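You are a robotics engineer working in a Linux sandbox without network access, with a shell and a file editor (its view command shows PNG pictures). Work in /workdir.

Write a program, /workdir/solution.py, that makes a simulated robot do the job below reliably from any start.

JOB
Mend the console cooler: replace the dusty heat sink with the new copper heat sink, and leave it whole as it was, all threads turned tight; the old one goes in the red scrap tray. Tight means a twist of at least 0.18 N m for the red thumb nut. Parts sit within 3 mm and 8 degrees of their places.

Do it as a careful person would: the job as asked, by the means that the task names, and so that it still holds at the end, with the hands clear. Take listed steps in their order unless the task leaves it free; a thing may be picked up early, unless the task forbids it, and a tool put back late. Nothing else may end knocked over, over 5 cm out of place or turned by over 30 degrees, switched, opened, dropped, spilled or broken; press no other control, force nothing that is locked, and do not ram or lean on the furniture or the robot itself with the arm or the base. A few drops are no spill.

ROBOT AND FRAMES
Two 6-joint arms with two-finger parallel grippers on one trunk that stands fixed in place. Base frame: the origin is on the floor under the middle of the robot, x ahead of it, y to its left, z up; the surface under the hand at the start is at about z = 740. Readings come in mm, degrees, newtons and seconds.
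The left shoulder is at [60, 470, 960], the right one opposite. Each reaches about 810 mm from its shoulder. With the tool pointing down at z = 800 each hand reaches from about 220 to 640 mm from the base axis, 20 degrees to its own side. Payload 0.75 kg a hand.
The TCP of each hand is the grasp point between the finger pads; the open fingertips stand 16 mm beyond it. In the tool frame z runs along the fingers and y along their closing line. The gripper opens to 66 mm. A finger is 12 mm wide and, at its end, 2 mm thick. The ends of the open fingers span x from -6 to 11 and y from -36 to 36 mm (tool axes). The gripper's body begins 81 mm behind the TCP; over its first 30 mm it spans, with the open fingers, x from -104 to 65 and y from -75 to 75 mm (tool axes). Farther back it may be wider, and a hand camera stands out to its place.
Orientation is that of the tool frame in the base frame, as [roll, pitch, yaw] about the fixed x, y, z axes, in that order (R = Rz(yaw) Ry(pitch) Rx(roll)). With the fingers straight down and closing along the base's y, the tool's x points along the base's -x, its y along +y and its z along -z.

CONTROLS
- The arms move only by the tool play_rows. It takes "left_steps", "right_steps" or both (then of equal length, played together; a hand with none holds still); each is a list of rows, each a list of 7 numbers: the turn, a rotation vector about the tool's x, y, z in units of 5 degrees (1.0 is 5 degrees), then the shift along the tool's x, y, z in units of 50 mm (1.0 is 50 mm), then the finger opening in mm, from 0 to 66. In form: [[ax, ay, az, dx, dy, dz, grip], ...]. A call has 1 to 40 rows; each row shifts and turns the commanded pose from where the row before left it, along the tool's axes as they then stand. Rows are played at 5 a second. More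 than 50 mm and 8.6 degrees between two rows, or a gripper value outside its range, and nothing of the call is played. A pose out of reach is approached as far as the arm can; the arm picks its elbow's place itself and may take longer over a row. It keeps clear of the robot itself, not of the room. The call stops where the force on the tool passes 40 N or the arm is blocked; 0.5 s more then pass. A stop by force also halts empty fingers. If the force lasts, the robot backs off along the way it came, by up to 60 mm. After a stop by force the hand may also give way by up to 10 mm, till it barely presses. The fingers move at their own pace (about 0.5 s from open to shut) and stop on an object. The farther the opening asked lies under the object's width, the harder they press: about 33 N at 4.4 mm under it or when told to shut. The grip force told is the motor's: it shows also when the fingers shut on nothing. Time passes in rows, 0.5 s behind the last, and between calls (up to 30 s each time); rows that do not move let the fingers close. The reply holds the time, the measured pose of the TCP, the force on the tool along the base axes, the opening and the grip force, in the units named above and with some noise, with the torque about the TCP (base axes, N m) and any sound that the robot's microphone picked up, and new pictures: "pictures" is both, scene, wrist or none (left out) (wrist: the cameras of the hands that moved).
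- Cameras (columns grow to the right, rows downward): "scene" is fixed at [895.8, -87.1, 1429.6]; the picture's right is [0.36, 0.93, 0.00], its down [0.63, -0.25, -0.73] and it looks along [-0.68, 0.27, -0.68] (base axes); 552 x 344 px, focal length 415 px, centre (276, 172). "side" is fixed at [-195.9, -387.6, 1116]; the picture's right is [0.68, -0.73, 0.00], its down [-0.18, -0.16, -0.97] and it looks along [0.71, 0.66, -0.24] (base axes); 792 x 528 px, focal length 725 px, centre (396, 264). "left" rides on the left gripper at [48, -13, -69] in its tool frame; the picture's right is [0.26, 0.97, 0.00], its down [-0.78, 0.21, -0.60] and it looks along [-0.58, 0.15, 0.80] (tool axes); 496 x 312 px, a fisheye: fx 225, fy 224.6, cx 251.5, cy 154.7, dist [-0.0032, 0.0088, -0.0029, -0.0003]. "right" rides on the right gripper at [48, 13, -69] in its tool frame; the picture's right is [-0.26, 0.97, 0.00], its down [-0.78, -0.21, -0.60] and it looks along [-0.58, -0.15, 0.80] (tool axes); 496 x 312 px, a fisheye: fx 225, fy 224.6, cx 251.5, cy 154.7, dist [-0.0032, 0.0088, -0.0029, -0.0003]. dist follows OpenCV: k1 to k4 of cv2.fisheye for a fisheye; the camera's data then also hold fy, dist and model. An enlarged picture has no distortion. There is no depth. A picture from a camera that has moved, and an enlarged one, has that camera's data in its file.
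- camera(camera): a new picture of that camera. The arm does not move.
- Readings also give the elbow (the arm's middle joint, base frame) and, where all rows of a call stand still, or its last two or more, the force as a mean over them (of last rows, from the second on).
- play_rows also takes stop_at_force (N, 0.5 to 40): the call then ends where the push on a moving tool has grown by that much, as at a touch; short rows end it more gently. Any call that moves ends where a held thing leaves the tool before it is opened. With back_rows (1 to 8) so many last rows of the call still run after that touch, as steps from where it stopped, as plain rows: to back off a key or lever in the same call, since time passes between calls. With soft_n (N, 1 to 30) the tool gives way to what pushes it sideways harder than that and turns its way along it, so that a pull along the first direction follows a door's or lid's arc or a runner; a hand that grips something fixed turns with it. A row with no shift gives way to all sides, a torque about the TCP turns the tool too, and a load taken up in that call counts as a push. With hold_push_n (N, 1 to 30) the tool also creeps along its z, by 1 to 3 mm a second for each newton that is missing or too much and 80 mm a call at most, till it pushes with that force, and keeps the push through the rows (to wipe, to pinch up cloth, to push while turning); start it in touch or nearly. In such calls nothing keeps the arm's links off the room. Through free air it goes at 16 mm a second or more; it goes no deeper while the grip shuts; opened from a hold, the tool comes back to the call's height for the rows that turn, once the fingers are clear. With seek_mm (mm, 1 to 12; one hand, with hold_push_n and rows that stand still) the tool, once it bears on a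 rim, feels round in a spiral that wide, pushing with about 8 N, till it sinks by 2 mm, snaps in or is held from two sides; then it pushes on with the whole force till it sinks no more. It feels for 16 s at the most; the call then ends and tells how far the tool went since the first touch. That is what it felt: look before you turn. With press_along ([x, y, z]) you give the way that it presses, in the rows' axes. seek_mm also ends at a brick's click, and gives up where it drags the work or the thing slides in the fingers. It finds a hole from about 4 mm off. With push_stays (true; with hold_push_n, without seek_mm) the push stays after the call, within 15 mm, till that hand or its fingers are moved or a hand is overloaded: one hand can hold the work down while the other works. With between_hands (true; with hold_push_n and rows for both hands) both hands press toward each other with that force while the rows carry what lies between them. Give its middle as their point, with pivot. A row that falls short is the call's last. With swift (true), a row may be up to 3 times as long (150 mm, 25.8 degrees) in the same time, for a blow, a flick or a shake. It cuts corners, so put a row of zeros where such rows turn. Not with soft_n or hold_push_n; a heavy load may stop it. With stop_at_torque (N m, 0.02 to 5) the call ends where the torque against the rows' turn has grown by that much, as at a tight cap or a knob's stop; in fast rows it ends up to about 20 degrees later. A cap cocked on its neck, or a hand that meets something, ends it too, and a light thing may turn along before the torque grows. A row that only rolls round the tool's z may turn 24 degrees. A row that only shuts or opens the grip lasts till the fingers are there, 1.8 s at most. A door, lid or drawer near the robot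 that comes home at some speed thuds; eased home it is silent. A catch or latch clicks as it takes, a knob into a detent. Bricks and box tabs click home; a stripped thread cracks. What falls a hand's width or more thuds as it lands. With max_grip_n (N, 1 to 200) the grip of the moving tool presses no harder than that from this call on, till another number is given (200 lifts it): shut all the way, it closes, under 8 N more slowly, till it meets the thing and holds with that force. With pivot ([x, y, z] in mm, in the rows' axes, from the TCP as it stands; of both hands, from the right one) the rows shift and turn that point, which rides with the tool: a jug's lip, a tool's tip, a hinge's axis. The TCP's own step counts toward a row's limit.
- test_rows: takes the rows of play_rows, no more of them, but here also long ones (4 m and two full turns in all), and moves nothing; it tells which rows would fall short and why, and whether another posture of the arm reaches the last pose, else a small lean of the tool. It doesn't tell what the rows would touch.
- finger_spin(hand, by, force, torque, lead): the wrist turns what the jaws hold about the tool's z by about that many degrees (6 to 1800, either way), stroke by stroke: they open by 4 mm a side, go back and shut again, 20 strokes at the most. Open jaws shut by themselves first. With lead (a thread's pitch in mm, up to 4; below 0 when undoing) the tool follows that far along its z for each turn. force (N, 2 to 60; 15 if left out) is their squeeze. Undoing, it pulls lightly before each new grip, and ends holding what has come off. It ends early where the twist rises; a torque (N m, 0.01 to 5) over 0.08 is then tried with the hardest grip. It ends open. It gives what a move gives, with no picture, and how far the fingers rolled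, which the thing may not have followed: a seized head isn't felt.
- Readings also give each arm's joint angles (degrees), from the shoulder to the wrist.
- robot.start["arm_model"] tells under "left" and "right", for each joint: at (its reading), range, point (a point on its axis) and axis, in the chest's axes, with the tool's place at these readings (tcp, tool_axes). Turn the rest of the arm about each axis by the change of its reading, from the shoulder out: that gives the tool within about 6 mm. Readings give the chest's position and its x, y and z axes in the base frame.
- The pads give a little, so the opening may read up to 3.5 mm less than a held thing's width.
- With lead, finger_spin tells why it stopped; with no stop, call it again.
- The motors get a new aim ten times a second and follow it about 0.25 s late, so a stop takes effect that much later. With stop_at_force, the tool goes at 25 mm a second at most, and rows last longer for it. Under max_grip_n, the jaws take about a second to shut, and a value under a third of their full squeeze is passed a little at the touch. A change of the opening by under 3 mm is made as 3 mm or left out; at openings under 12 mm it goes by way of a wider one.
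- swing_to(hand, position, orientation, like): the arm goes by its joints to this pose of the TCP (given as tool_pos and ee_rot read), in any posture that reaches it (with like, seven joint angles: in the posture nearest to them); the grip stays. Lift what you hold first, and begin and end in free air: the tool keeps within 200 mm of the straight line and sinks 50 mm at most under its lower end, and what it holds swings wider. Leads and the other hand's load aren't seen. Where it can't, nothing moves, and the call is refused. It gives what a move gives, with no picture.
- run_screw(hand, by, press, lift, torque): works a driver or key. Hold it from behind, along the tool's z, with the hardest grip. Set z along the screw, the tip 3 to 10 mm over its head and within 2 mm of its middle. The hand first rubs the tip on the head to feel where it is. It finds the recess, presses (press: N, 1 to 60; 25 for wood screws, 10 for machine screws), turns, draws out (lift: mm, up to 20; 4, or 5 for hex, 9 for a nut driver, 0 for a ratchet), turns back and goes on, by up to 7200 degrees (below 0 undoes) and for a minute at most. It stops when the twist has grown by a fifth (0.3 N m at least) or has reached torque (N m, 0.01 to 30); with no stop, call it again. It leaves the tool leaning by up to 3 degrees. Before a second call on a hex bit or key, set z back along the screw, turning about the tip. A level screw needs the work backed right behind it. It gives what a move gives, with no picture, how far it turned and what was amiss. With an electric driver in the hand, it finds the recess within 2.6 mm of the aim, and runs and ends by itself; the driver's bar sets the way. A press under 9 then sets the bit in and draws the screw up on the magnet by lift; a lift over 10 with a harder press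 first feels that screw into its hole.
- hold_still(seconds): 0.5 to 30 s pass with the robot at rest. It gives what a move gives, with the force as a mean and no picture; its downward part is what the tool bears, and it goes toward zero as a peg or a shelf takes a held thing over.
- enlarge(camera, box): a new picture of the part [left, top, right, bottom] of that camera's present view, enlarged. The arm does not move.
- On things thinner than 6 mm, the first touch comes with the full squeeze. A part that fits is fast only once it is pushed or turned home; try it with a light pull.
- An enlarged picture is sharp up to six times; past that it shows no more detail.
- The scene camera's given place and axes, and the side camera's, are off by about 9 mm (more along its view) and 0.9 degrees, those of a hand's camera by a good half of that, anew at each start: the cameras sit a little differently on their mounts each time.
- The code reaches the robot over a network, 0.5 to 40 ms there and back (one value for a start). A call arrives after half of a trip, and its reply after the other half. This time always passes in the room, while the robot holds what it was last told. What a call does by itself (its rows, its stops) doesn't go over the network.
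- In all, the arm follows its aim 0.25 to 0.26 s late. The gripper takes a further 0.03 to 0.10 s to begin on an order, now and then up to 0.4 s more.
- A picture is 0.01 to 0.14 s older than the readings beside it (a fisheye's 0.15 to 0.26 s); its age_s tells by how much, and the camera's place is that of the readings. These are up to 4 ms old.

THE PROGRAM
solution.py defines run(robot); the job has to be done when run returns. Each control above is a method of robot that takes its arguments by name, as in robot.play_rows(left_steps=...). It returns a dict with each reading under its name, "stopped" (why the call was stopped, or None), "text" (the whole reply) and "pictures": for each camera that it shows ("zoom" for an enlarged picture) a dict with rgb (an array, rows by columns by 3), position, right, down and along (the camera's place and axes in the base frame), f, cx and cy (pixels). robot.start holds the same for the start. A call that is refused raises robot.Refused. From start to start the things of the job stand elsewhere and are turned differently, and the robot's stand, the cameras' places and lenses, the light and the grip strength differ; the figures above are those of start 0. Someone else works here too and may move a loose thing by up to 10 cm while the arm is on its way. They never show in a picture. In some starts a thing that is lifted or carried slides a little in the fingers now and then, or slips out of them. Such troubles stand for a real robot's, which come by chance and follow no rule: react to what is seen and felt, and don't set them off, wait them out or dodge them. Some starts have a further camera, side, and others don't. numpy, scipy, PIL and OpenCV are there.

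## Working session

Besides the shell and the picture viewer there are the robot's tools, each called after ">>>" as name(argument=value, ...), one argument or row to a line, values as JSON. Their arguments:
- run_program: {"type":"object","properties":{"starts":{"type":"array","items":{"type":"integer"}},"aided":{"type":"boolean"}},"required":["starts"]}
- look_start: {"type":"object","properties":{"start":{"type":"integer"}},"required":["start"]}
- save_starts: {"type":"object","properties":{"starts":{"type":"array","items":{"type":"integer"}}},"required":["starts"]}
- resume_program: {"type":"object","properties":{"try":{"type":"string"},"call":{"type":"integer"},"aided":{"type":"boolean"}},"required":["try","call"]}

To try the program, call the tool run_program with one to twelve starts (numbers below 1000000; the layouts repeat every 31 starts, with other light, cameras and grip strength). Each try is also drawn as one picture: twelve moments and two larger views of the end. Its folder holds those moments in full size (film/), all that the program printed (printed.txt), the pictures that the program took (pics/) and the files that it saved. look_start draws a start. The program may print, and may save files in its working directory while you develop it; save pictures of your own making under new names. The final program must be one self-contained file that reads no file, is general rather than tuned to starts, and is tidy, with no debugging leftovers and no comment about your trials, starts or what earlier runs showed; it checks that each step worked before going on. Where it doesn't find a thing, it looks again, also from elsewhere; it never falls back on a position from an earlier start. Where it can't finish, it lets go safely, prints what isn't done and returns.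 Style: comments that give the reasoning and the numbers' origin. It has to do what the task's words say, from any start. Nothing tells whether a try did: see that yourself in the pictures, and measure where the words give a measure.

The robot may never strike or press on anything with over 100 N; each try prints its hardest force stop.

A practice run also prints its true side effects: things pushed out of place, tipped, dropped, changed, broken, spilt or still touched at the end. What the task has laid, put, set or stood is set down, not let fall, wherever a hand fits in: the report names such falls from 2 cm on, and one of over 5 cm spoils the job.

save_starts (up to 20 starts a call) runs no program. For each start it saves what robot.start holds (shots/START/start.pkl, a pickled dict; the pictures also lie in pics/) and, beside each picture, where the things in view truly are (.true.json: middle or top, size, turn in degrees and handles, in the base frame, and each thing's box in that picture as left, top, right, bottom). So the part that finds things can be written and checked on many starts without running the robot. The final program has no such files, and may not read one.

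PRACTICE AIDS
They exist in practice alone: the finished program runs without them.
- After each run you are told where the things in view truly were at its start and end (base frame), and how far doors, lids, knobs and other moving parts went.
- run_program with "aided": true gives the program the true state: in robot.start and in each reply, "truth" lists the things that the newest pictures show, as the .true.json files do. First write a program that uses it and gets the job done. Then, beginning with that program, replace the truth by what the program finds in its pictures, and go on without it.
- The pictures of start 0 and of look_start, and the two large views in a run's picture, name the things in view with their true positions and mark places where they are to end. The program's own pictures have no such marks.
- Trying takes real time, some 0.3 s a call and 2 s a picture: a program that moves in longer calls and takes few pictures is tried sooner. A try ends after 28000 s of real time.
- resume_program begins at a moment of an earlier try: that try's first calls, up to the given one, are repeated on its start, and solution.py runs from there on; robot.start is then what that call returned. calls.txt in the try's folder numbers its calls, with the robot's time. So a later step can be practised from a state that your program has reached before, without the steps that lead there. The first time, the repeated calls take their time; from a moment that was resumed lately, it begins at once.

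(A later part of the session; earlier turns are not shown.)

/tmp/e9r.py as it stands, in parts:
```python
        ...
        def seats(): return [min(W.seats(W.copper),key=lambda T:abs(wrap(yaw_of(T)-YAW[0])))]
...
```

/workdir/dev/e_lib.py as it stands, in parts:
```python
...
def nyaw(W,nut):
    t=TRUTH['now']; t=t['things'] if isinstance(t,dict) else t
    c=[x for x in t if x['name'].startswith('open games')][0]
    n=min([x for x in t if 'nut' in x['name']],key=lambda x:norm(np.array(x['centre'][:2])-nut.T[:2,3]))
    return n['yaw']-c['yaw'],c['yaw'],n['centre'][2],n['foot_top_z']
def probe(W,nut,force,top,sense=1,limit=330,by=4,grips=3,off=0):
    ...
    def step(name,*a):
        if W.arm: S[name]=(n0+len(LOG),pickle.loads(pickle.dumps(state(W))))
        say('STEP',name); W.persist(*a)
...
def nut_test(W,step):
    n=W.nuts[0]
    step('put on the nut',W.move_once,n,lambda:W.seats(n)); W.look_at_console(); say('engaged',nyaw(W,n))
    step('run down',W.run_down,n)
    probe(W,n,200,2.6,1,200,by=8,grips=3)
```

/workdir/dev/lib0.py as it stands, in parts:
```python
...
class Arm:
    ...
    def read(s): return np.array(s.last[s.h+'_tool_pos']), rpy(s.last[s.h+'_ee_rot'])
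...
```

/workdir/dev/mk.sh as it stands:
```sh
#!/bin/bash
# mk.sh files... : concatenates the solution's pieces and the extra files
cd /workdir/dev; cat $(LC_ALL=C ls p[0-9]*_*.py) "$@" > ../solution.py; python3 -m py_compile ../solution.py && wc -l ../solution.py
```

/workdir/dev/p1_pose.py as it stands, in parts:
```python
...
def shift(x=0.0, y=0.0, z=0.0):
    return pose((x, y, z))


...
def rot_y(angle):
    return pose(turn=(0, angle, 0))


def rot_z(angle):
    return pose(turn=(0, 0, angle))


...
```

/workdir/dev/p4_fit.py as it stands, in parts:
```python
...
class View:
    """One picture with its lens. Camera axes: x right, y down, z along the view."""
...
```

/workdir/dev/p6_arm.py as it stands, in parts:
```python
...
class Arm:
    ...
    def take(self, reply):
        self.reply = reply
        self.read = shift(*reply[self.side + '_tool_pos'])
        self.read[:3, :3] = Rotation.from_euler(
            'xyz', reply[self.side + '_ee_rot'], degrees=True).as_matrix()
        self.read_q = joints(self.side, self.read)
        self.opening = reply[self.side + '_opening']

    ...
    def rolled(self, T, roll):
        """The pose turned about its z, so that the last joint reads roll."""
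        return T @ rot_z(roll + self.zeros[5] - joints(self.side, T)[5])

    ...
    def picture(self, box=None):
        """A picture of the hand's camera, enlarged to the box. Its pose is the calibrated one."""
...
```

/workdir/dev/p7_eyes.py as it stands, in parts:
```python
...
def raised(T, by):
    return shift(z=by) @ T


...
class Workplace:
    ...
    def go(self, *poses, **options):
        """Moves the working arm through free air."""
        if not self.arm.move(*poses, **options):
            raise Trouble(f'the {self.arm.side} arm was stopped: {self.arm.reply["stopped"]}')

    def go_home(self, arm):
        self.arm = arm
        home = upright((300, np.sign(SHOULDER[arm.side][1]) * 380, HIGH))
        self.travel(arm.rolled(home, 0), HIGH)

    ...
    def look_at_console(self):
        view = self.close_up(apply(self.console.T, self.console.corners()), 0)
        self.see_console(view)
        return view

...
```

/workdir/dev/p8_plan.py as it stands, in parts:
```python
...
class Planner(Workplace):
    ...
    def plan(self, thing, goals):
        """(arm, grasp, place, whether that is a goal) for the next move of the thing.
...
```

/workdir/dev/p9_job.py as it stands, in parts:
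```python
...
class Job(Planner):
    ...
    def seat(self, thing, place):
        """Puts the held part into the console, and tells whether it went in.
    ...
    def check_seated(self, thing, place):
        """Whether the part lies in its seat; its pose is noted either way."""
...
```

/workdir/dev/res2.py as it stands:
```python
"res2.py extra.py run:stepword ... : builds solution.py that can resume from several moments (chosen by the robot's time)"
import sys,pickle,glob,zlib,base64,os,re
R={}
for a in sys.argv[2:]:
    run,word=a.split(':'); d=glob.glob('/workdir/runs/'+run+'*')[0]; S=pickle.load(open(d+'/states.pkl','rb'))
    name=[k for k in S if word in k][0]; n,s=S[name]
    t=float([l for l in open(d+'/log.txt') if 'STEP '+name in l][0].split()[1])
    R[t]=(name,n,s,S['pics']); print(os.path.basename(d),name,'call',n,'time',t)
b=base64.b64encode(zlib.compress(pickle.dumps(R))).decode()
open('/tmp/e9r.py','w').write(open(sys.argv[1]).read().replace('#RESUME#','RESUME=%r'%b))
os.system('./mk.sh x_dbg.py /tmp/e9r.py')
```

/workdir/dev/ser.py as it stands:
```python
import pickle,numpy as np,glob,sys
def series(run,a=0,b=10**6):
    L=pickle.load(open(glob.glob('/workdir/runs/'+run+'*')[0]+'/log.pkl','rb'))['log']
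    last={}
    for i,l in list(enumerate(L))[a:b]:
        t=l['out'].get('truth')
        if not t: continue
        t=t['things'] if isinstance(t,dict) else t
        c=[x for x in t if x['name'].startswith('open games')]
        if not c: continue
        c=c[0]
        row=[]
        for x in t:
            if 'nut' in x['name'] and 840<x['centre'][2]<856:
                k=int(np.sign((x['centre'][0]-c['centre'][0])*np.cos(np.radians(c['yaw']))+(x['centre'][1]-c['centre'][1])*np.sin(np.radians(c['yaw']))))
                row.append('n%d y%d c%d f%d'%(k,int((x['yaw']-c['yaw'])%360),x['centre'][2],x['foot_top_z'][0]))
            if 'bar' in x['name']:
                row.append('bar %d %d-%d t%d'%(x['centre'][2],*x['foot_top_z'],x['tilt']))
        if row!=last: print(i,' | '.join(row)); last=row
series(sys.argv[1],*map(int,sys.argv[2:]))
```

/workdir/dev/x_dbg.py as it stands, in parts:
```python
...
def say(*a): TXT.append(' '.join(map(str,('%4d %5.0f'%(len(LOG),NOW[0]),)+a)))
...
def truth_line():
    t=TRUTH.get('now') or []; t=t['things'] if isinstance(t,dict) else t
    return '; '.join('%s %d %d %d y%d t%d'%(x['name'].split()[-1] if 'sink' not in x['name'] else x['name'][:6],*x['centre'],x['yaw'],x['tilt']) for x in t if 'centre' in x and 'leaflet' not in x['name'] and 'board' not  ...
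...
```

```bash
cd /workdir; for r in 029 030; do echo == $r; cat runs/${r}_start0/printed.txt; grep "probe\|engaged\|STEP\|copper \|RECOV" runs/${r}_start0/log.txt | grep -v "fit p" | cut -c1-900; done; ls -l --time-style=full-iso runs/029_start0 runs/030_start0 | grep "log.txt\|solution"
```

```text
== 029
done
cpu 4.196702291
   0   318 STEP take off the bar
  27   353 STEP fit the bar
  66   393 console 367 102 801 y-87 t0; copper 449 -75 768 y-17 t0; collar 372 102 813 y-87 t0; fan 372 102 822 y-87 t0; bar 373 102 834 y-87 t0; nut 532 211 747 y-35 t0; nut 511 126 747 y-43 t0; dusty  372 102 787 y-87 t0; tray 416 305 766 y-91 t0
  66   393 STEP put on the nut
 103   431 engaged (102.0, -87.0, 852.0, [845.0, 860.0])
 103   431 STEP run down
 192   557 probe first thumb nut 200 yaw 213.0 (40.0, -85.0, 846.0, [839.0, 854.0]) 8/7:0.4,-0.03,26.4,0.1 16/15:0.5,0.00,26.4,0.1 24/23:0.4,0.06,26.4,0.2 32/31:0.4,0.07,26.4,0.3 40/38:0.5,0.09,26.4,0.5 48/46:0.4,0.08,26.4,0.6 56/55:0.2,0.03,26.4,0.6 64/62:0.4,0.09,26.4,0.7 72/70:0.3,0.05,26.4,0.4 80/78:0.1,0.04,26.4,0.6 88/86:0.3,0.01,26.4,0.7 96/94:0.2,0.08,26.4,0.8 104/102:0.1,0.01,26.4,0.7 112/110:0.0,0.06,26.4,0.9 120/118:0.0,0.01,26.2,1.2 128/125:0.3,0.04,26.2,1.3 136/134:0.0,0.05,26.2,1.3 144/141:0.2,0.02,26.2,1.4 152/149:0.4,0.06,26.2,1.5 159/155:0.6,0.11,26.0,1.2 167/162:1.2,0.19,26.0,0.9 174/169:1.7,0.20,26.0,0.8 182/173:2.5,0.39,26.2,0.4 190/173:2.2,0.45,26.6,-0.9 199/173:1.1,0.23,26.0,-2.9
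 199   563 probe first thumb nut 200 yaw 40.0 (40.0, -85.0, 846.0, [839.0, 854.0]) 7/-0:1.3,0.15,26.2,0.4
== 030
done
cpu 7.481978871999999
   0   450 STEP fit the copper
   0   450   plan copper heat sink left lean 30 [371.  97. 771.] 93 True
  18   486   held p2 copper heat sink 0.94 871 moved [-2.2 -0.   0.4 -0.2  1.   0.3]
  36   502 console 367 102 801 y-87 t0; copper 373 102 787 y-87 t0; collar 548 322 750 y-91 t0; fan 500 429 747 y-91 t0; bar 386 415 744 y-1 t0; nut 532 211 747 y-35 t0; nut 511 126 747 y-43 t0; dusty  416 304 772 y-31 t0; tray 416 305 766 y-91 t0
  36   502 STEP fit the air collar
  77   550 STEP fit the fan
 111   588 STEP fit the bar
 153   632 console 367 102 801 y-87 t0; copper 373 102 787 y-87 t0; collar 373 103 813 y-87 t0; fan 374 103 822 y-87 t0; bar 373 101 834 y-87 t0; nut 532 211 747 y-35 t0; nut 511 126 747 y-43 t0; dusty  416 304 772 y-31 t0; tray 416 305 766 y-91 t0
 153   632 STEP put on the nut
 186   666 engaged (102.0, -87.0, 852.0, [845.0, 860.0])
 186   666 STEP run down
 279   796 probe first thumb nut 200 yaw 173.0 (-34.0, -86.0, 846.0, [838.0, 853.0]) 8/7:0.2,0.08,26.8,-0.0 16/15:0.2,0.05,26.8,-0.0 24/23:0.4,0.05,26.8,-0.0 32/31:0.4,0.06,26.8,0.0 39/39:0.6,0.05,26.8,0.1 47/47:0.6,0.11,26.8,0.1 56/55:0.5,0.05,26.8,0.2 64/63:0.3,0.08,26.8,0.3 72/71:0.5,0.07,26.8,0.4 80/79:0.5,0.02,26.8,0.4 88/87:0.3,0.04,26.8,0.4 96/95:0.4,0.01,26.8,0.5 104/103:0.1,0.08,26.8,0.5 112/111:0.4,0.06,26.8,0.5 120/119:0.1,0.13,26.8,0.5 128/127:0.2,0.07,26.8,0.6 136/136:0.1,0.02,26.8,0.5 144/143:0.2,0.07,26.8,0.6 152/151:0.3,0.06,26.8,0.5 160/159:0.4,0.09,26.8,0.4 168/167:0.1,0.08,26.8,0.4 176/175:0.2,0.06,26.8,0.4 184/-177:0.4,0.04,26.8,0.4 192/-169:0.2,0.00,26.8,0.5 200/-161:0.1,-0.01,26.8,0.6 208/-153:0.1,0.02,26.8,0.6
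-rw-r--r-- 1 agent agent    7200 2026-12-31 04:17:05.195859208 +0000 log.txt
-rw-r--r-- 1 agent agent  104627 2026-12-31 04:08:49.801456205 +0000 solution.py
-rw-r--r-- 1 agent agent    9549 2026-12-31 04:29:35.545334550 +0000 log.txt
-rw-r--r-- 1 agent agent  104627 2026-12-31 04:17:36.984002955 +0000 solution.py
```

```bash
cd /workdir/dev; python3 - <<'E'
open('e18.py','w').write(open('e_lib.py').read()+'''
def experiment(W,first,step):
    d=W.dusty
    def again():
        arm,grasp,place,last=W.plan(d,W.seats(d))
        W.take(d,grasp); W.go(raised(W.arm.tool,30)); say(truth_line())
        return W.seat(d,W.seats(d)[0]) and W.check_seated(d,W.seats(d)[0])
    step('lift the dusty',again); say(truth_line())
    for p in (W.collar,W.fan,W.bar): step('fit the '+p.name,W.move_once,p,lambda:W.seats(p))
    say(truth_line())
    nut_test(W,step)
''')
E
python3 res2.py e18.py '019:put the dusty'
```

```text
1882 ../solution.py
019_start0 put the dusty heat sink in the tray call 261 time 419.0
```

>>> resume_program(
  try="019_start0",
  call=261,
  aided=true,
)

```text
start 0: the program ran to its end; ended at 747 s after 278 calls; force stops 0; side effects: none; picture: runs/031_start0/film.png
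truly, at the start (base frame, mm): open games console middle [369.0, 101.0, 801.0], turned -86.0 degrees; copper heat sink middle [449.0, -75.0, 768.0], turned -17.0 degrees; blue air collar middle [374.0, 102.0, 813.0], turned -86.0 degrees; processor fan middle [374.0, 102.0, 822.0], turned -86.0 degrees; clamp bar middle [374.0, 102.0, 834.0], turned -86.0 degrees; red thumb nut middle [371.0, 149.0, 846.0], turned -86.0 degrees; red thumb nut middle [377.0, 54.0, 846.0], turned -86.0 degrees; dusty heat sink middle [374.0, 102.0, 787.0], turned -86.0 degrees; scrap tray top [416.0, 305.0, 756.0], turned -91.0 degrees; beige job board middle [356.0, 62.0, 746.0], turned -91.0 degrees; console cooler leaflet middle [635.0, 13.0, 873.0], turned -102.0 degrees; red scrap tray middle [416.0, 305.0, 766.0], turned -91.0 degrees
truly, at the end (base frame, mm): open games console middle [367.0, 103.0, 801.0], turned -86.0 degrees; copper heat sink middle [449.0, -75.0, 768.0], turned -17.0 degrees; blue air collar middle [372.0, 104.0, 813.0], turned -86.0 degrees; processor fan middle [372.0, 104.0, 822.0], turned -86.0 degrees; clamp bar middle [372.0, 104.0, 834.0], turned -86.0 degrees; red thumb nut middle [369.0, 151.0, 846.0], turned 14.0 degrees; red thumb nut middle [511.0, 126.0, 747.0], turned -43.0 degrees; dusty heat sink middle [372.0, 103.0, 787.0], turned -86.0 degrees; scrap tray top [416.0, 305.0, 756.0], turned -91.0 degrees; red scrap tray middle [416.0, 305.0, 766.0], turned -91.0 degrees; beige job board middle [356.0, 62.0, 746.0], turned -91.0 degrees
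done
cpu 6.633536611999999
```

```bash
cd /workdir; for r in 031; do echo == $r; cat runs/${r}_start0/printed.txt; grep "probe\|engaged\|STEP\|copper \|RECOV" runs/${r}_start0/log.txt | grep -v "fit p" | cut -c1-900; done
```

```text
== 031
done
cpu 6.633536611999999
   0   419 STEP lift the dusty
  14   436 console 367 102 801 y-87 t0; copper 449 -75 768 y-17 t0; collar 548 322 750 y-91 t0; fan 500 429 747 y-91 t0; bar 386 415 744 y-1 t0; nut 532 211 747 y-35 t0; nut 511 126 747 y-43 t0; dusty  373 105 841 y-87 t0; tray 416 305 766 y-91 t0
  31   451 console 367 102 801 y-87 t0; copper 449 -75 768 y-17 t0; collar 548 322 750 y-91 t0; fan 500 429 747 y-91 t0; bar 386 415 744 y-1 t0; nut 532 211 747 y-35 t0; nut 511 126 747 y-43 t0; dusty  373 102 787 y-87 t0; tray 416 305 766 y-91 t0
  31   451 STEP fit the air collar
  71   497 STEP fit the fan
 110   538 STEP fit the clamp bar
 149   580 console 367 102 801 y-87 t0; copper 449 -75 768 y-17 t0; collar 373 103 813 y-87 t0; fan 373 103 822 y-87 t0; bar 373 102 834 y-87 t0; nut 532 211 747 y-35 t0; nut 511 126 747 y-43 t0; dusty  373 102 787 y-87 t0; tray 416 305 766 y-91 t0
 149   580 STEP put on the nut
 186   618 engaged (103.0, -87.0, 852.0, [845.0, 860.0])
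 186   618 STEP run down
 254   722 probe first thumb nut 200 yaw 147.0 (100.0, -86.0, 846.0, [839.0, 854.0]) 7/7:0.2,-0.02,26.8,0.1 16/15:0.2,0.05,26.8,0.1 23/23:0.2,0.06,26.8,0.1 31/30:0.8,0.15,26.8,0.1 39/35:0.7,0.08,26.6,0.3 47/36:0.7,0.17,26.0,0.4 54/42:1.2,0.27,26.0,0.5 62/47:2.0,0.39,26.0,0.3 70/47:2.1,0.46,26.6,-1.5 79/47:0.7,0.13,26.0,-3.8
 263   731 probe first thumb nut 200 yaw 100.0 (100.0, -86.0, 846.0, [839.0, 854.0]) 7/-0:0.3,0.09,26.2,0.7 13/-0:2.3,0.39,26.2,-0.3 22/-0:1.8,0.34,26.6,-2.1 31/-0:0.7,0.15,25.8,-3.5
 273   740 probe first thumb nut 200 yaw 100.0 (100.0, -86.0, 846.0, [839.0, 854.0]) 7/-0:0.5,0.15,26.0,-0.2 13/-0:2.7,0.48,26.2,-0.8
```

```bash
cd /workdir/dev; cat > e19.py <<'E'
def run(robot):
    W=Job(robot)
    for arm in W.arms: W.go_home(arm)
    W.arm=W.arms[1]
    T=shift(400,-60,960)@rot_z(-12)@rot_y(180-55)
    W.go(W.arm.rolled(T,0))
    k=0
    def keep(v):
        nonlocal k; cv2.imwrite('leaf%d.png'%k,v.rgb[...,::-1]); k+=1
    keep(W.arm.picture())
    for box in ((520,160,700,300),(620,180,792,340),(460,250,640,400),(600,300,792,470),(540,190,630,300),(555,395,660,480)):
        keep(View(robot.enlarge(camera='side',box=list(box))['pictures']['zoom']))
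E
sed -i 's/^    W.go(W.arm.rolled(T,0))/    pass/; s/^    keep(W.arm.picture())//' e19.py; ./mk.sh e19.py
```

```text
1715 ../solution.py
```

>>> run_program(
  starts=[0],
  aided=true,
)

```text
start 0: the program ran to its end; ended at 6 s after 8 calls; force stops 0; side effects: none; picture: runs/032_start0/film.png
truly, at the start (base frame, mm): open games console middle [369.0, 101.0, 801.0], turned -86.0 degrees; copper heat sink middle [449.0, -75.0, 768.0], turned -17.0 degrees; blue air collar middle [374.0, 102.0, 813.0], turned -86.0 degrees; processor fan middle [374.0, 102.0, 822.0], turned -86.0 degrees; clamp bar middle [374.0, 102.0, 834.0], turned -86.0 degrees; red thumb nut middle [371.0, 149.0, 846.0], turned -86.0 degrees; red thumb nut middle [377.0, 54.0, 846.0], turned -86.0 degrees; dusty heat sink middle [374.0, 102.0, 787.0], turned -86.0 degrees; scrap tray top [416.0, 305.0, 756.0], turned -91.0 degrees; beige job board middle [356.0, 62.0, 746.0], turned -91.0 degrees; console cooler leaflet middle [635.0, 13.0, 873.0], turned -102.0 degrees; red scrap tray middle [416.0, 305.0, 766.0], turned -91.0 degrees
truly, at the end (base frame, mm): open games console middle [369.0, 101.0, 801.0], turned -86.0 degrees; copper heat sink middle [449.0, -75.0, 768.0], turned -17.0 degrees; blue air collar middle [374.0, 102.0, 813.0], turned -86.0 degrees; processor fan middle [374.0, 102.0, 822.0], turned -86.0 degrees; clamp bar middle [374.0, 102.0, 834.0], turned -86.0 degrees; red thumb nut middle [371.0, 149.0, 846.0], turned -86.0 degrees; red thumb nut middle [377.0, 54.0, 846.0], turned -86.0 degrees; dusty heat sink middle [374.0, 102.0, 787.0], turned -86.0 degrees; scrap tray top [416.0, 305.0, 756.0], turned -91.0 degrees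; red scrap tray middle [416.0, 305.0, 766.0], turned -91.0 degrees; beige job board middle [356.0, 62.0, 746.0], turned -91.0 degrees
```

```bash
cd /workdir/runs/032_start0; ls; python3 - <<'E'
import cv2,numpy as np
ims=[cv2.imread('leaf%d.png'%k) for k in range(6)]
print([i.shape for i in ims])
ims=[cv2.resize(i,(int(i.shape[1]*600/i.shape[0]),600)) for i in ims]
ims=[np.pad(i,((0,0),(0,800-i.shape[1]),(0,0))) for i in ims]
m=np.vstack([np.hstack(ims[k:k+2]) for k in (0,2,4)])
cv2.imwrite('/tmp/m.png',np.clip(m*1.5,0,255).astype('uint8'))
E
```

```text
calls.txt
film
film.png
leaf0.png
leaf1.png
leaf2.png
leaf3.png
leaf4.png
leaf5.png
pics
printed.txt
solution.py
[(528, 792, 3), (528, 792, 3), (528, 792, 3), (528, 792, 3), (528, 792, 3), (528, 792, 3)]Traceback (most recent call last):
  File "<stdin>", line 5, in <module>
    pad_width = _as_pairs(pad_width, array.ndim, as_index=True)
    raise ValueError("index can't contain negative values")
ValueError: index can't contain negative values
```

View /tmp/m.png

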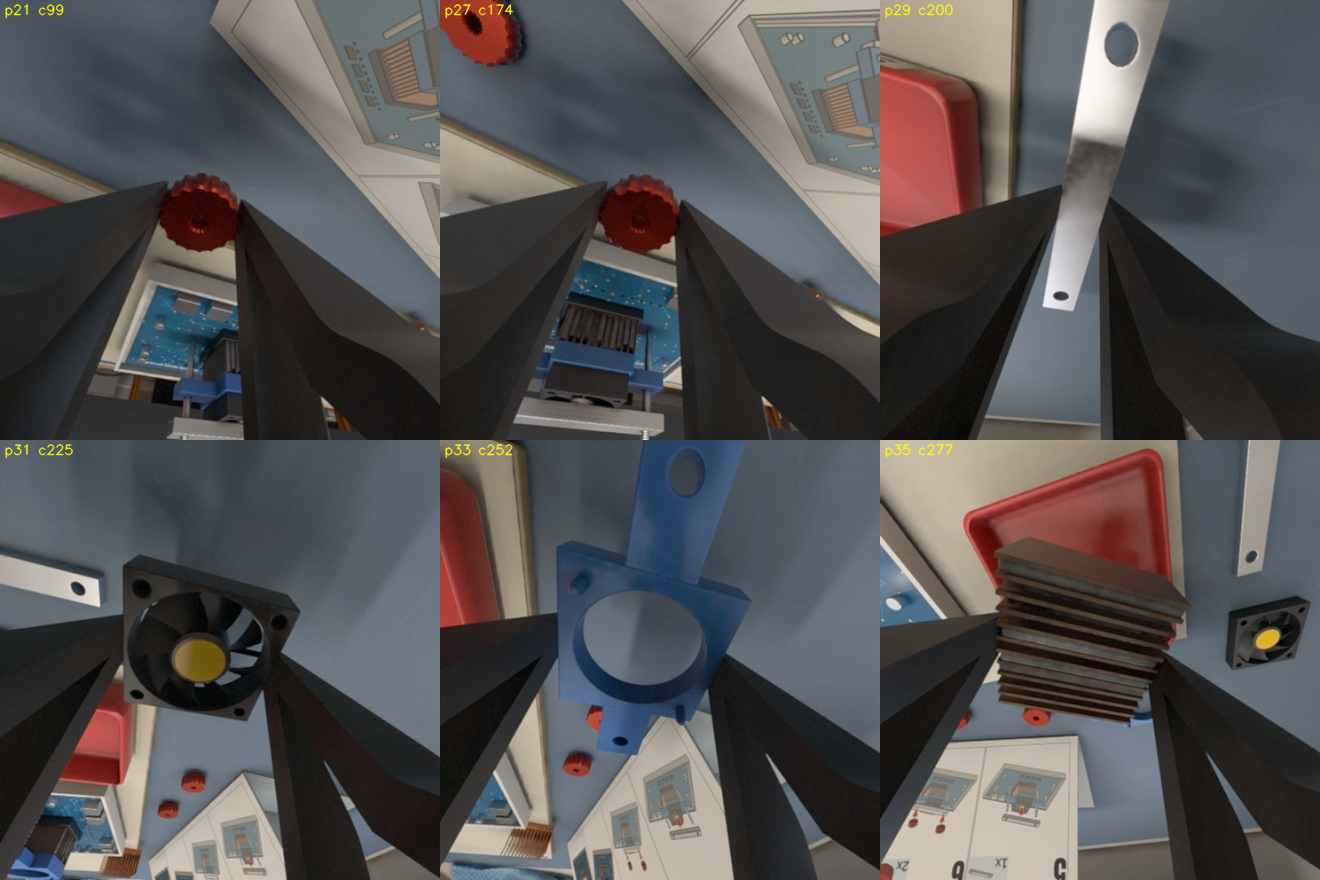

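```bash
cd /workdir/runs/032_start0; python3 - <<'E'
import cv2,numpy as np
ims=[cv2.imread('leaf%d.png'%k) for k in range(6)]
m=np.vstack([np.hstack(ims[k:k+2]) for k in (0,2,4)])
cv2.imwrite('/tmp/m.png',np.clip(m*1.5,0,255).astype('uint8'))
E
```

```text
(no output)
```

View /tmp/m.png

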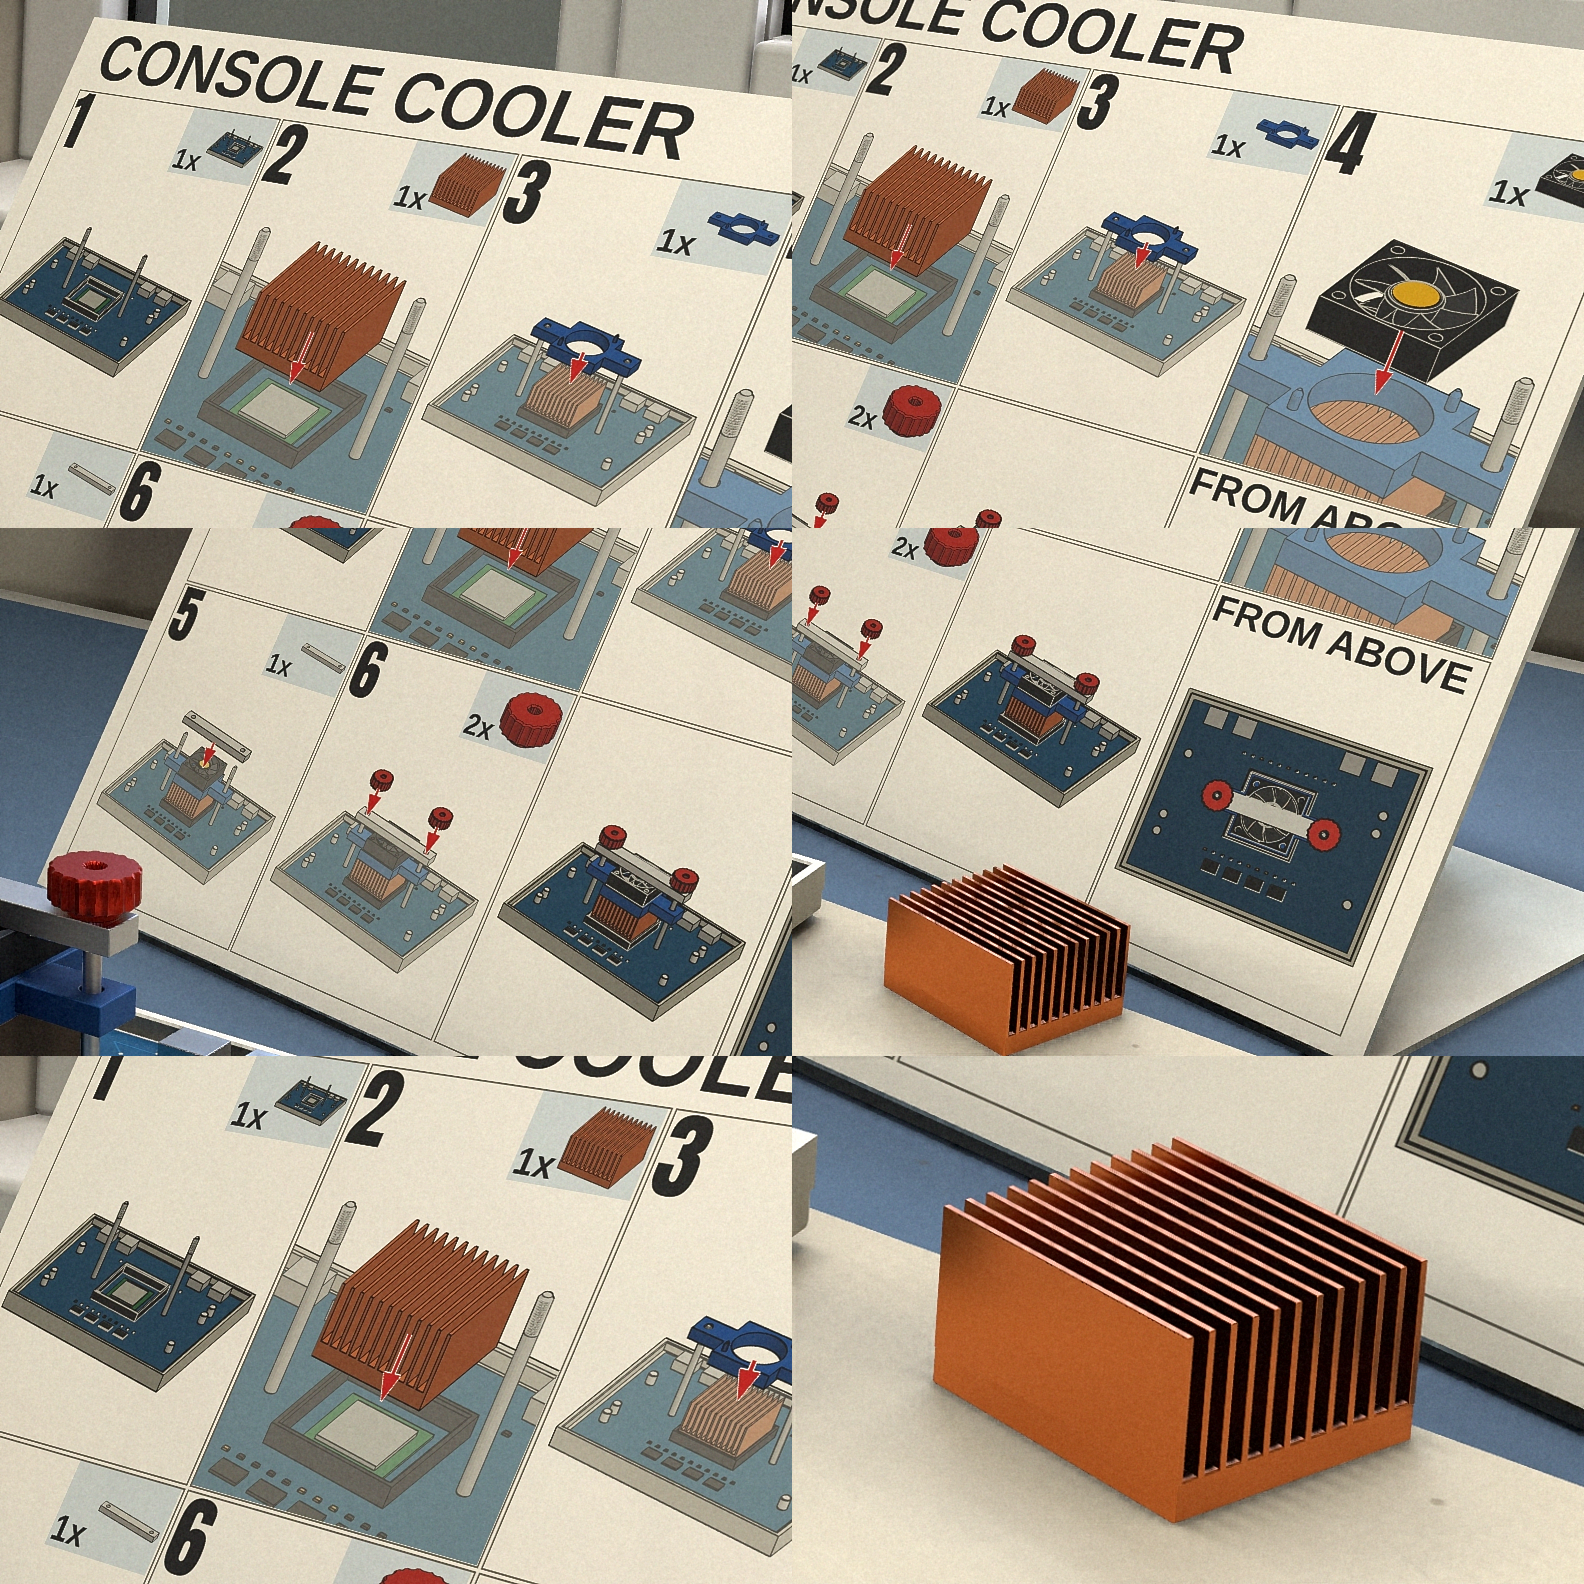

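```bash
cd /workdir/dev; for r in 029 030 031; do echo == $r; python3 ser.py $r | grep " n" | awk '{k=$3" "$4" "$5" "$9" "$10; if(k!=l||NR<12) print; l=k; last=$0} END{print last}'; done
```

```text
== 029
94 bar 834 830-839 t0 | n-1 y102 c852 f845
111 bar 834 830-839 t0 | n-1 y130 c852 f844
118 bar 834 830-839 t0 | n-1 y157 c851 f843
123 bar 834 830-839 t0 | n-1 y186 c850 f842
128 bar 834 830-839 t0 | n-1 y216 c849 f841
137 bar 834 830-839 t0 | n-1 y247 c848 f840
146 bar 834 830-839 t0 | n-1 y275 c847 f839
153 bar 834 830-839 t0 | n-1 y213 c847 f839
167 bar 834 830-839 t0 | n-1 y206 c847 f839
168 bar 834 830-839 t0 | n-1 y198 c847 f839
169 bar 834 830-839 t0 | n-1 y190 c847 f839
181 bar 834 830-839 t0 | n-1 y95 c846 f839
184 bar 835 830-839 t0 | n-1 y72 c846 f839
188 bar 835 830-840 t0 | n-1 y44 c846 f839
192 bar 834 830-839 t0 | n-1 y40 c846 f839
197 bar 835 830-840 t0 | n-1 y40 c846 f839
199 bar 834 830-839 t0 | n-1 y40 c846 f839
199 bar 834 830-839 t0 | n-1 y40 c846 f839
== 030
176 bar 834 830-839 t0 | n-1 y102 c855 f848
177 bar 834 830-839 t0 | n-1 y102 c853 f845
178 bar 834 830-839 t0 | n-1 y102 c852 f845
197 bar 834 830-839 t0 | n-1 y130 c851 f844
206 bar 834 830-839 t0 | n-1 y159 c851 f843
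207 bar 834 830-839 t0 | n-1 y159 c850 f843
214 bar 834 830-839 t0 | n-1 y160 c850 f843
215 bar 834 830-839 t0 | n-1 y189 c850 f842
222 bar 834 830-839 t0 | n-1 y217 c849 f841
229 bar 834 830-839 t0 | n-1 y247 c848 f840
234 bar 834 830-839 t0 | n-1 y278 c847 f839
254 bar 834 830-839 t0 | n-1 y158 c846 f839
256 bar 835 830-839 t0 | n-1 y142 c846 f839
260 bar 835 830-840 t0 | n-1 y110 c846 f839
262 bar 835 830-840 t1 | n-1 y94 c846 f839
265 bar 835 829-840 t1 | n-1 y70 c846 f839
268 bar 835 829-841 t1 | n-1 y46 c846 f839
273 bar 835 829-841 t2 | n-1 y6 c846 f839
276 bar 835 829-842 t2 | n-1 y342 c846 f838
278 bar 835 829-842 t2 | n-1 y326 c846 f838
== 031
176 bar 834 830-839 t0 | n-1 y102 c853 f846
177 bar 834 830-839 t0 | n-1 y102 c853 f845
178 bar 834 830-839 t0 | n-1 y103 c852 f845
197 bar 834 830-839 t0 | n-1 y131 c851 f844
202 bar 834 830-839 t0 | n-1 y159 c850 f843
207 bar 834 830-839 t0 | n-1 y159 c851 f843
208 bar 834 830-839 t0 | n-1 y188 c850 f842
209 bar 834 830-839 t0 | n-1 y187 c850 f842
212 bar 834 830-839 t0 | n-1 y188 c850 f842
213 bar 834 830-839 t0 | n-1 y217 c849 f841
220 bar 834 830-839 t0 | n-1 y248 c848 f840
225 bar 834 830-839 t0 | n-1 y277 c847 f839
231 bar 834 830-839 t0 | n-1 y147 c846 f839
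244 bar 835 830-839 t0 | n-1 y140 c846 f839
250 bar 835 830-840 t0 | n-1 y105 c846 f839
254 bar 834 830-839 t0 | n-1 y100 c846 f839
258 bar 835 830-840 t0 | n-1 y100 c846 f839
263 bar 834 830-839 t0 | n-1 y100 c846 f839
270 bar 835 830-840 t0 | n-1 y100 c846 f839
273 bar 834 830-839 t0 | n-1 y100 c846 f839
273 bar 834 830-839 t0 | n-1 y100 c846 f839
```

```bash
cd /workdir/dev; python3 - <<'E'
open('e20.py','w').write(open('e_lib.py').read()+'''
def experiment(W,first,step):
    n=W.nuts[0]
    step('put on the nut',W.move_once,n,lambda:W.seats(n)); W.look_at_console(); say('engaged',nyaw(W,n))
    step('run down',W.run_down,n)
    probe(W,n,200,2.6,1,320,by=12,grips=2)
''')
E
python3 res2.py e20.py '019:fit the copper'
```

```text
1877 ../solution.py
019_start0 fit the copper heat sink call 288 time 450.0
```

>>> resume_program(
  try="019_start0",
  call=288,
  aided=true,
)

```text
start 0: the program ran to its end; ended at 609 s after 120 calls; force stops 0; side effects: none; picture: runs/033_start0/film.png
truly, at the start (base frame, mm): open games console middle [369.0, 101.0, 801.0], turned -86.0 degrees; copper heat sink middle [449.0, -75.0, 768.0], turned -17.0 degrees; blue air collar middle [374.0, 102.0, 813.0], turned -86.0 degrees; processor fan middle [374.0, 102.0, 822.0], turned -86.0 degrees; clamp bar middle [374.0, 102.0, 834.0], turned -86.0 degrees; red thumb nut middle [371.0, 149.0, 846.0], turned -86.0 degrees; red thumb nut middle [377.0, 54.0, 846.0], turned -86.0 degrees; dusty heat sink middle [374.0, 102.0, 787.0], turned -86.0 degrees; scrap tray top [416.0, 305.0, 756.0], turned -91.0 degrees; beige job board middle [356.0, 62.0, 746.0], turned -91.0 degrees; console cooler leaflet middle [635.0, 13.0, 873.0], turned -102.0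 degrees; red scrap tray middle [416.0, 305.0, 766.0], turned -91.0 degrees
truly, at the end (base frame, mm): open games console middle [364.0, 106.0, 801.0], turned -85.0 degrees; copper heat sink middle [449.0, -75.0, 768.0], turned -17.0 degrees; blue air collar middle [548.0, 322.0, 750.0], turned -91.0 degrees; processor fan middle [500.0, 429.0, 747.0], turned -91.0 degrees; clamp bar middle [386.0, 415.0, 744.0], turned -1.0 degrees; red thumb nut middle [365.0, 155.0, 846.0], turned 16.0 degrees; red thumb nut middle [511.0, 126.0, 747.0], turned -43.0 degrees; dusty heat sink middle [416.0, 304.0, 772.0], turned -31.0 degrees; scrap tray top [416.0, 305.0, 756.0], turned -91.0 degrees; red scrap tray middle [416.0, 305.0, 766.0], turned -91.0 degrees; beige job board middle [356.0, 62.0, 746.0], turned -91.0 degrees
done
cpu 2.4318832369999996
```

```bash
cd /workdir; for r in 033; do echo == $r; cat runs/${r}_start0/printed.txt; grep "probe\|engaged\|STEP\|copper \|RECOV" runs/${r}_start0/log.txt | grep -v "fit p" | cut -c1-900; done
```

```text
== 033
done
cpu 2.4318832369999996
   0   450 STEP put on the nut
  40   490 engaged (103.0, -87.0, 852.0, [845.0, 860.0])
  40   490 STEP run down
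 115   602 probe first thumb nut 200 yaw 230.0 (101.0, -85.0, 846.0, [839.0, 854.0]) 12/12:0.5,0.01,26.8,0.0 24/24:0.3,0.09,26.8,-0.0 36/35:0.4,0.00,26.8,-0.0 48/48:0.3,-0.03,26.8,0.0 60/60:0.0,-0.02,26.8,-0.0 72/72:0.1,0.09,26.8,-0.2 84/84:0.3,0.08,26.8,-0.4 96/96:0.0,-0.03,26.8,-0.5 108/108:0.6,0.06,26.8,-0.7 119/119:1.5,0.26,26.8,-0.7 130/129:2.1,0.33,26.8,-0.7 143/129:0.8,0.13,26.2,-0.9 153/129:3.0,0.47,26.4,-1.2
```

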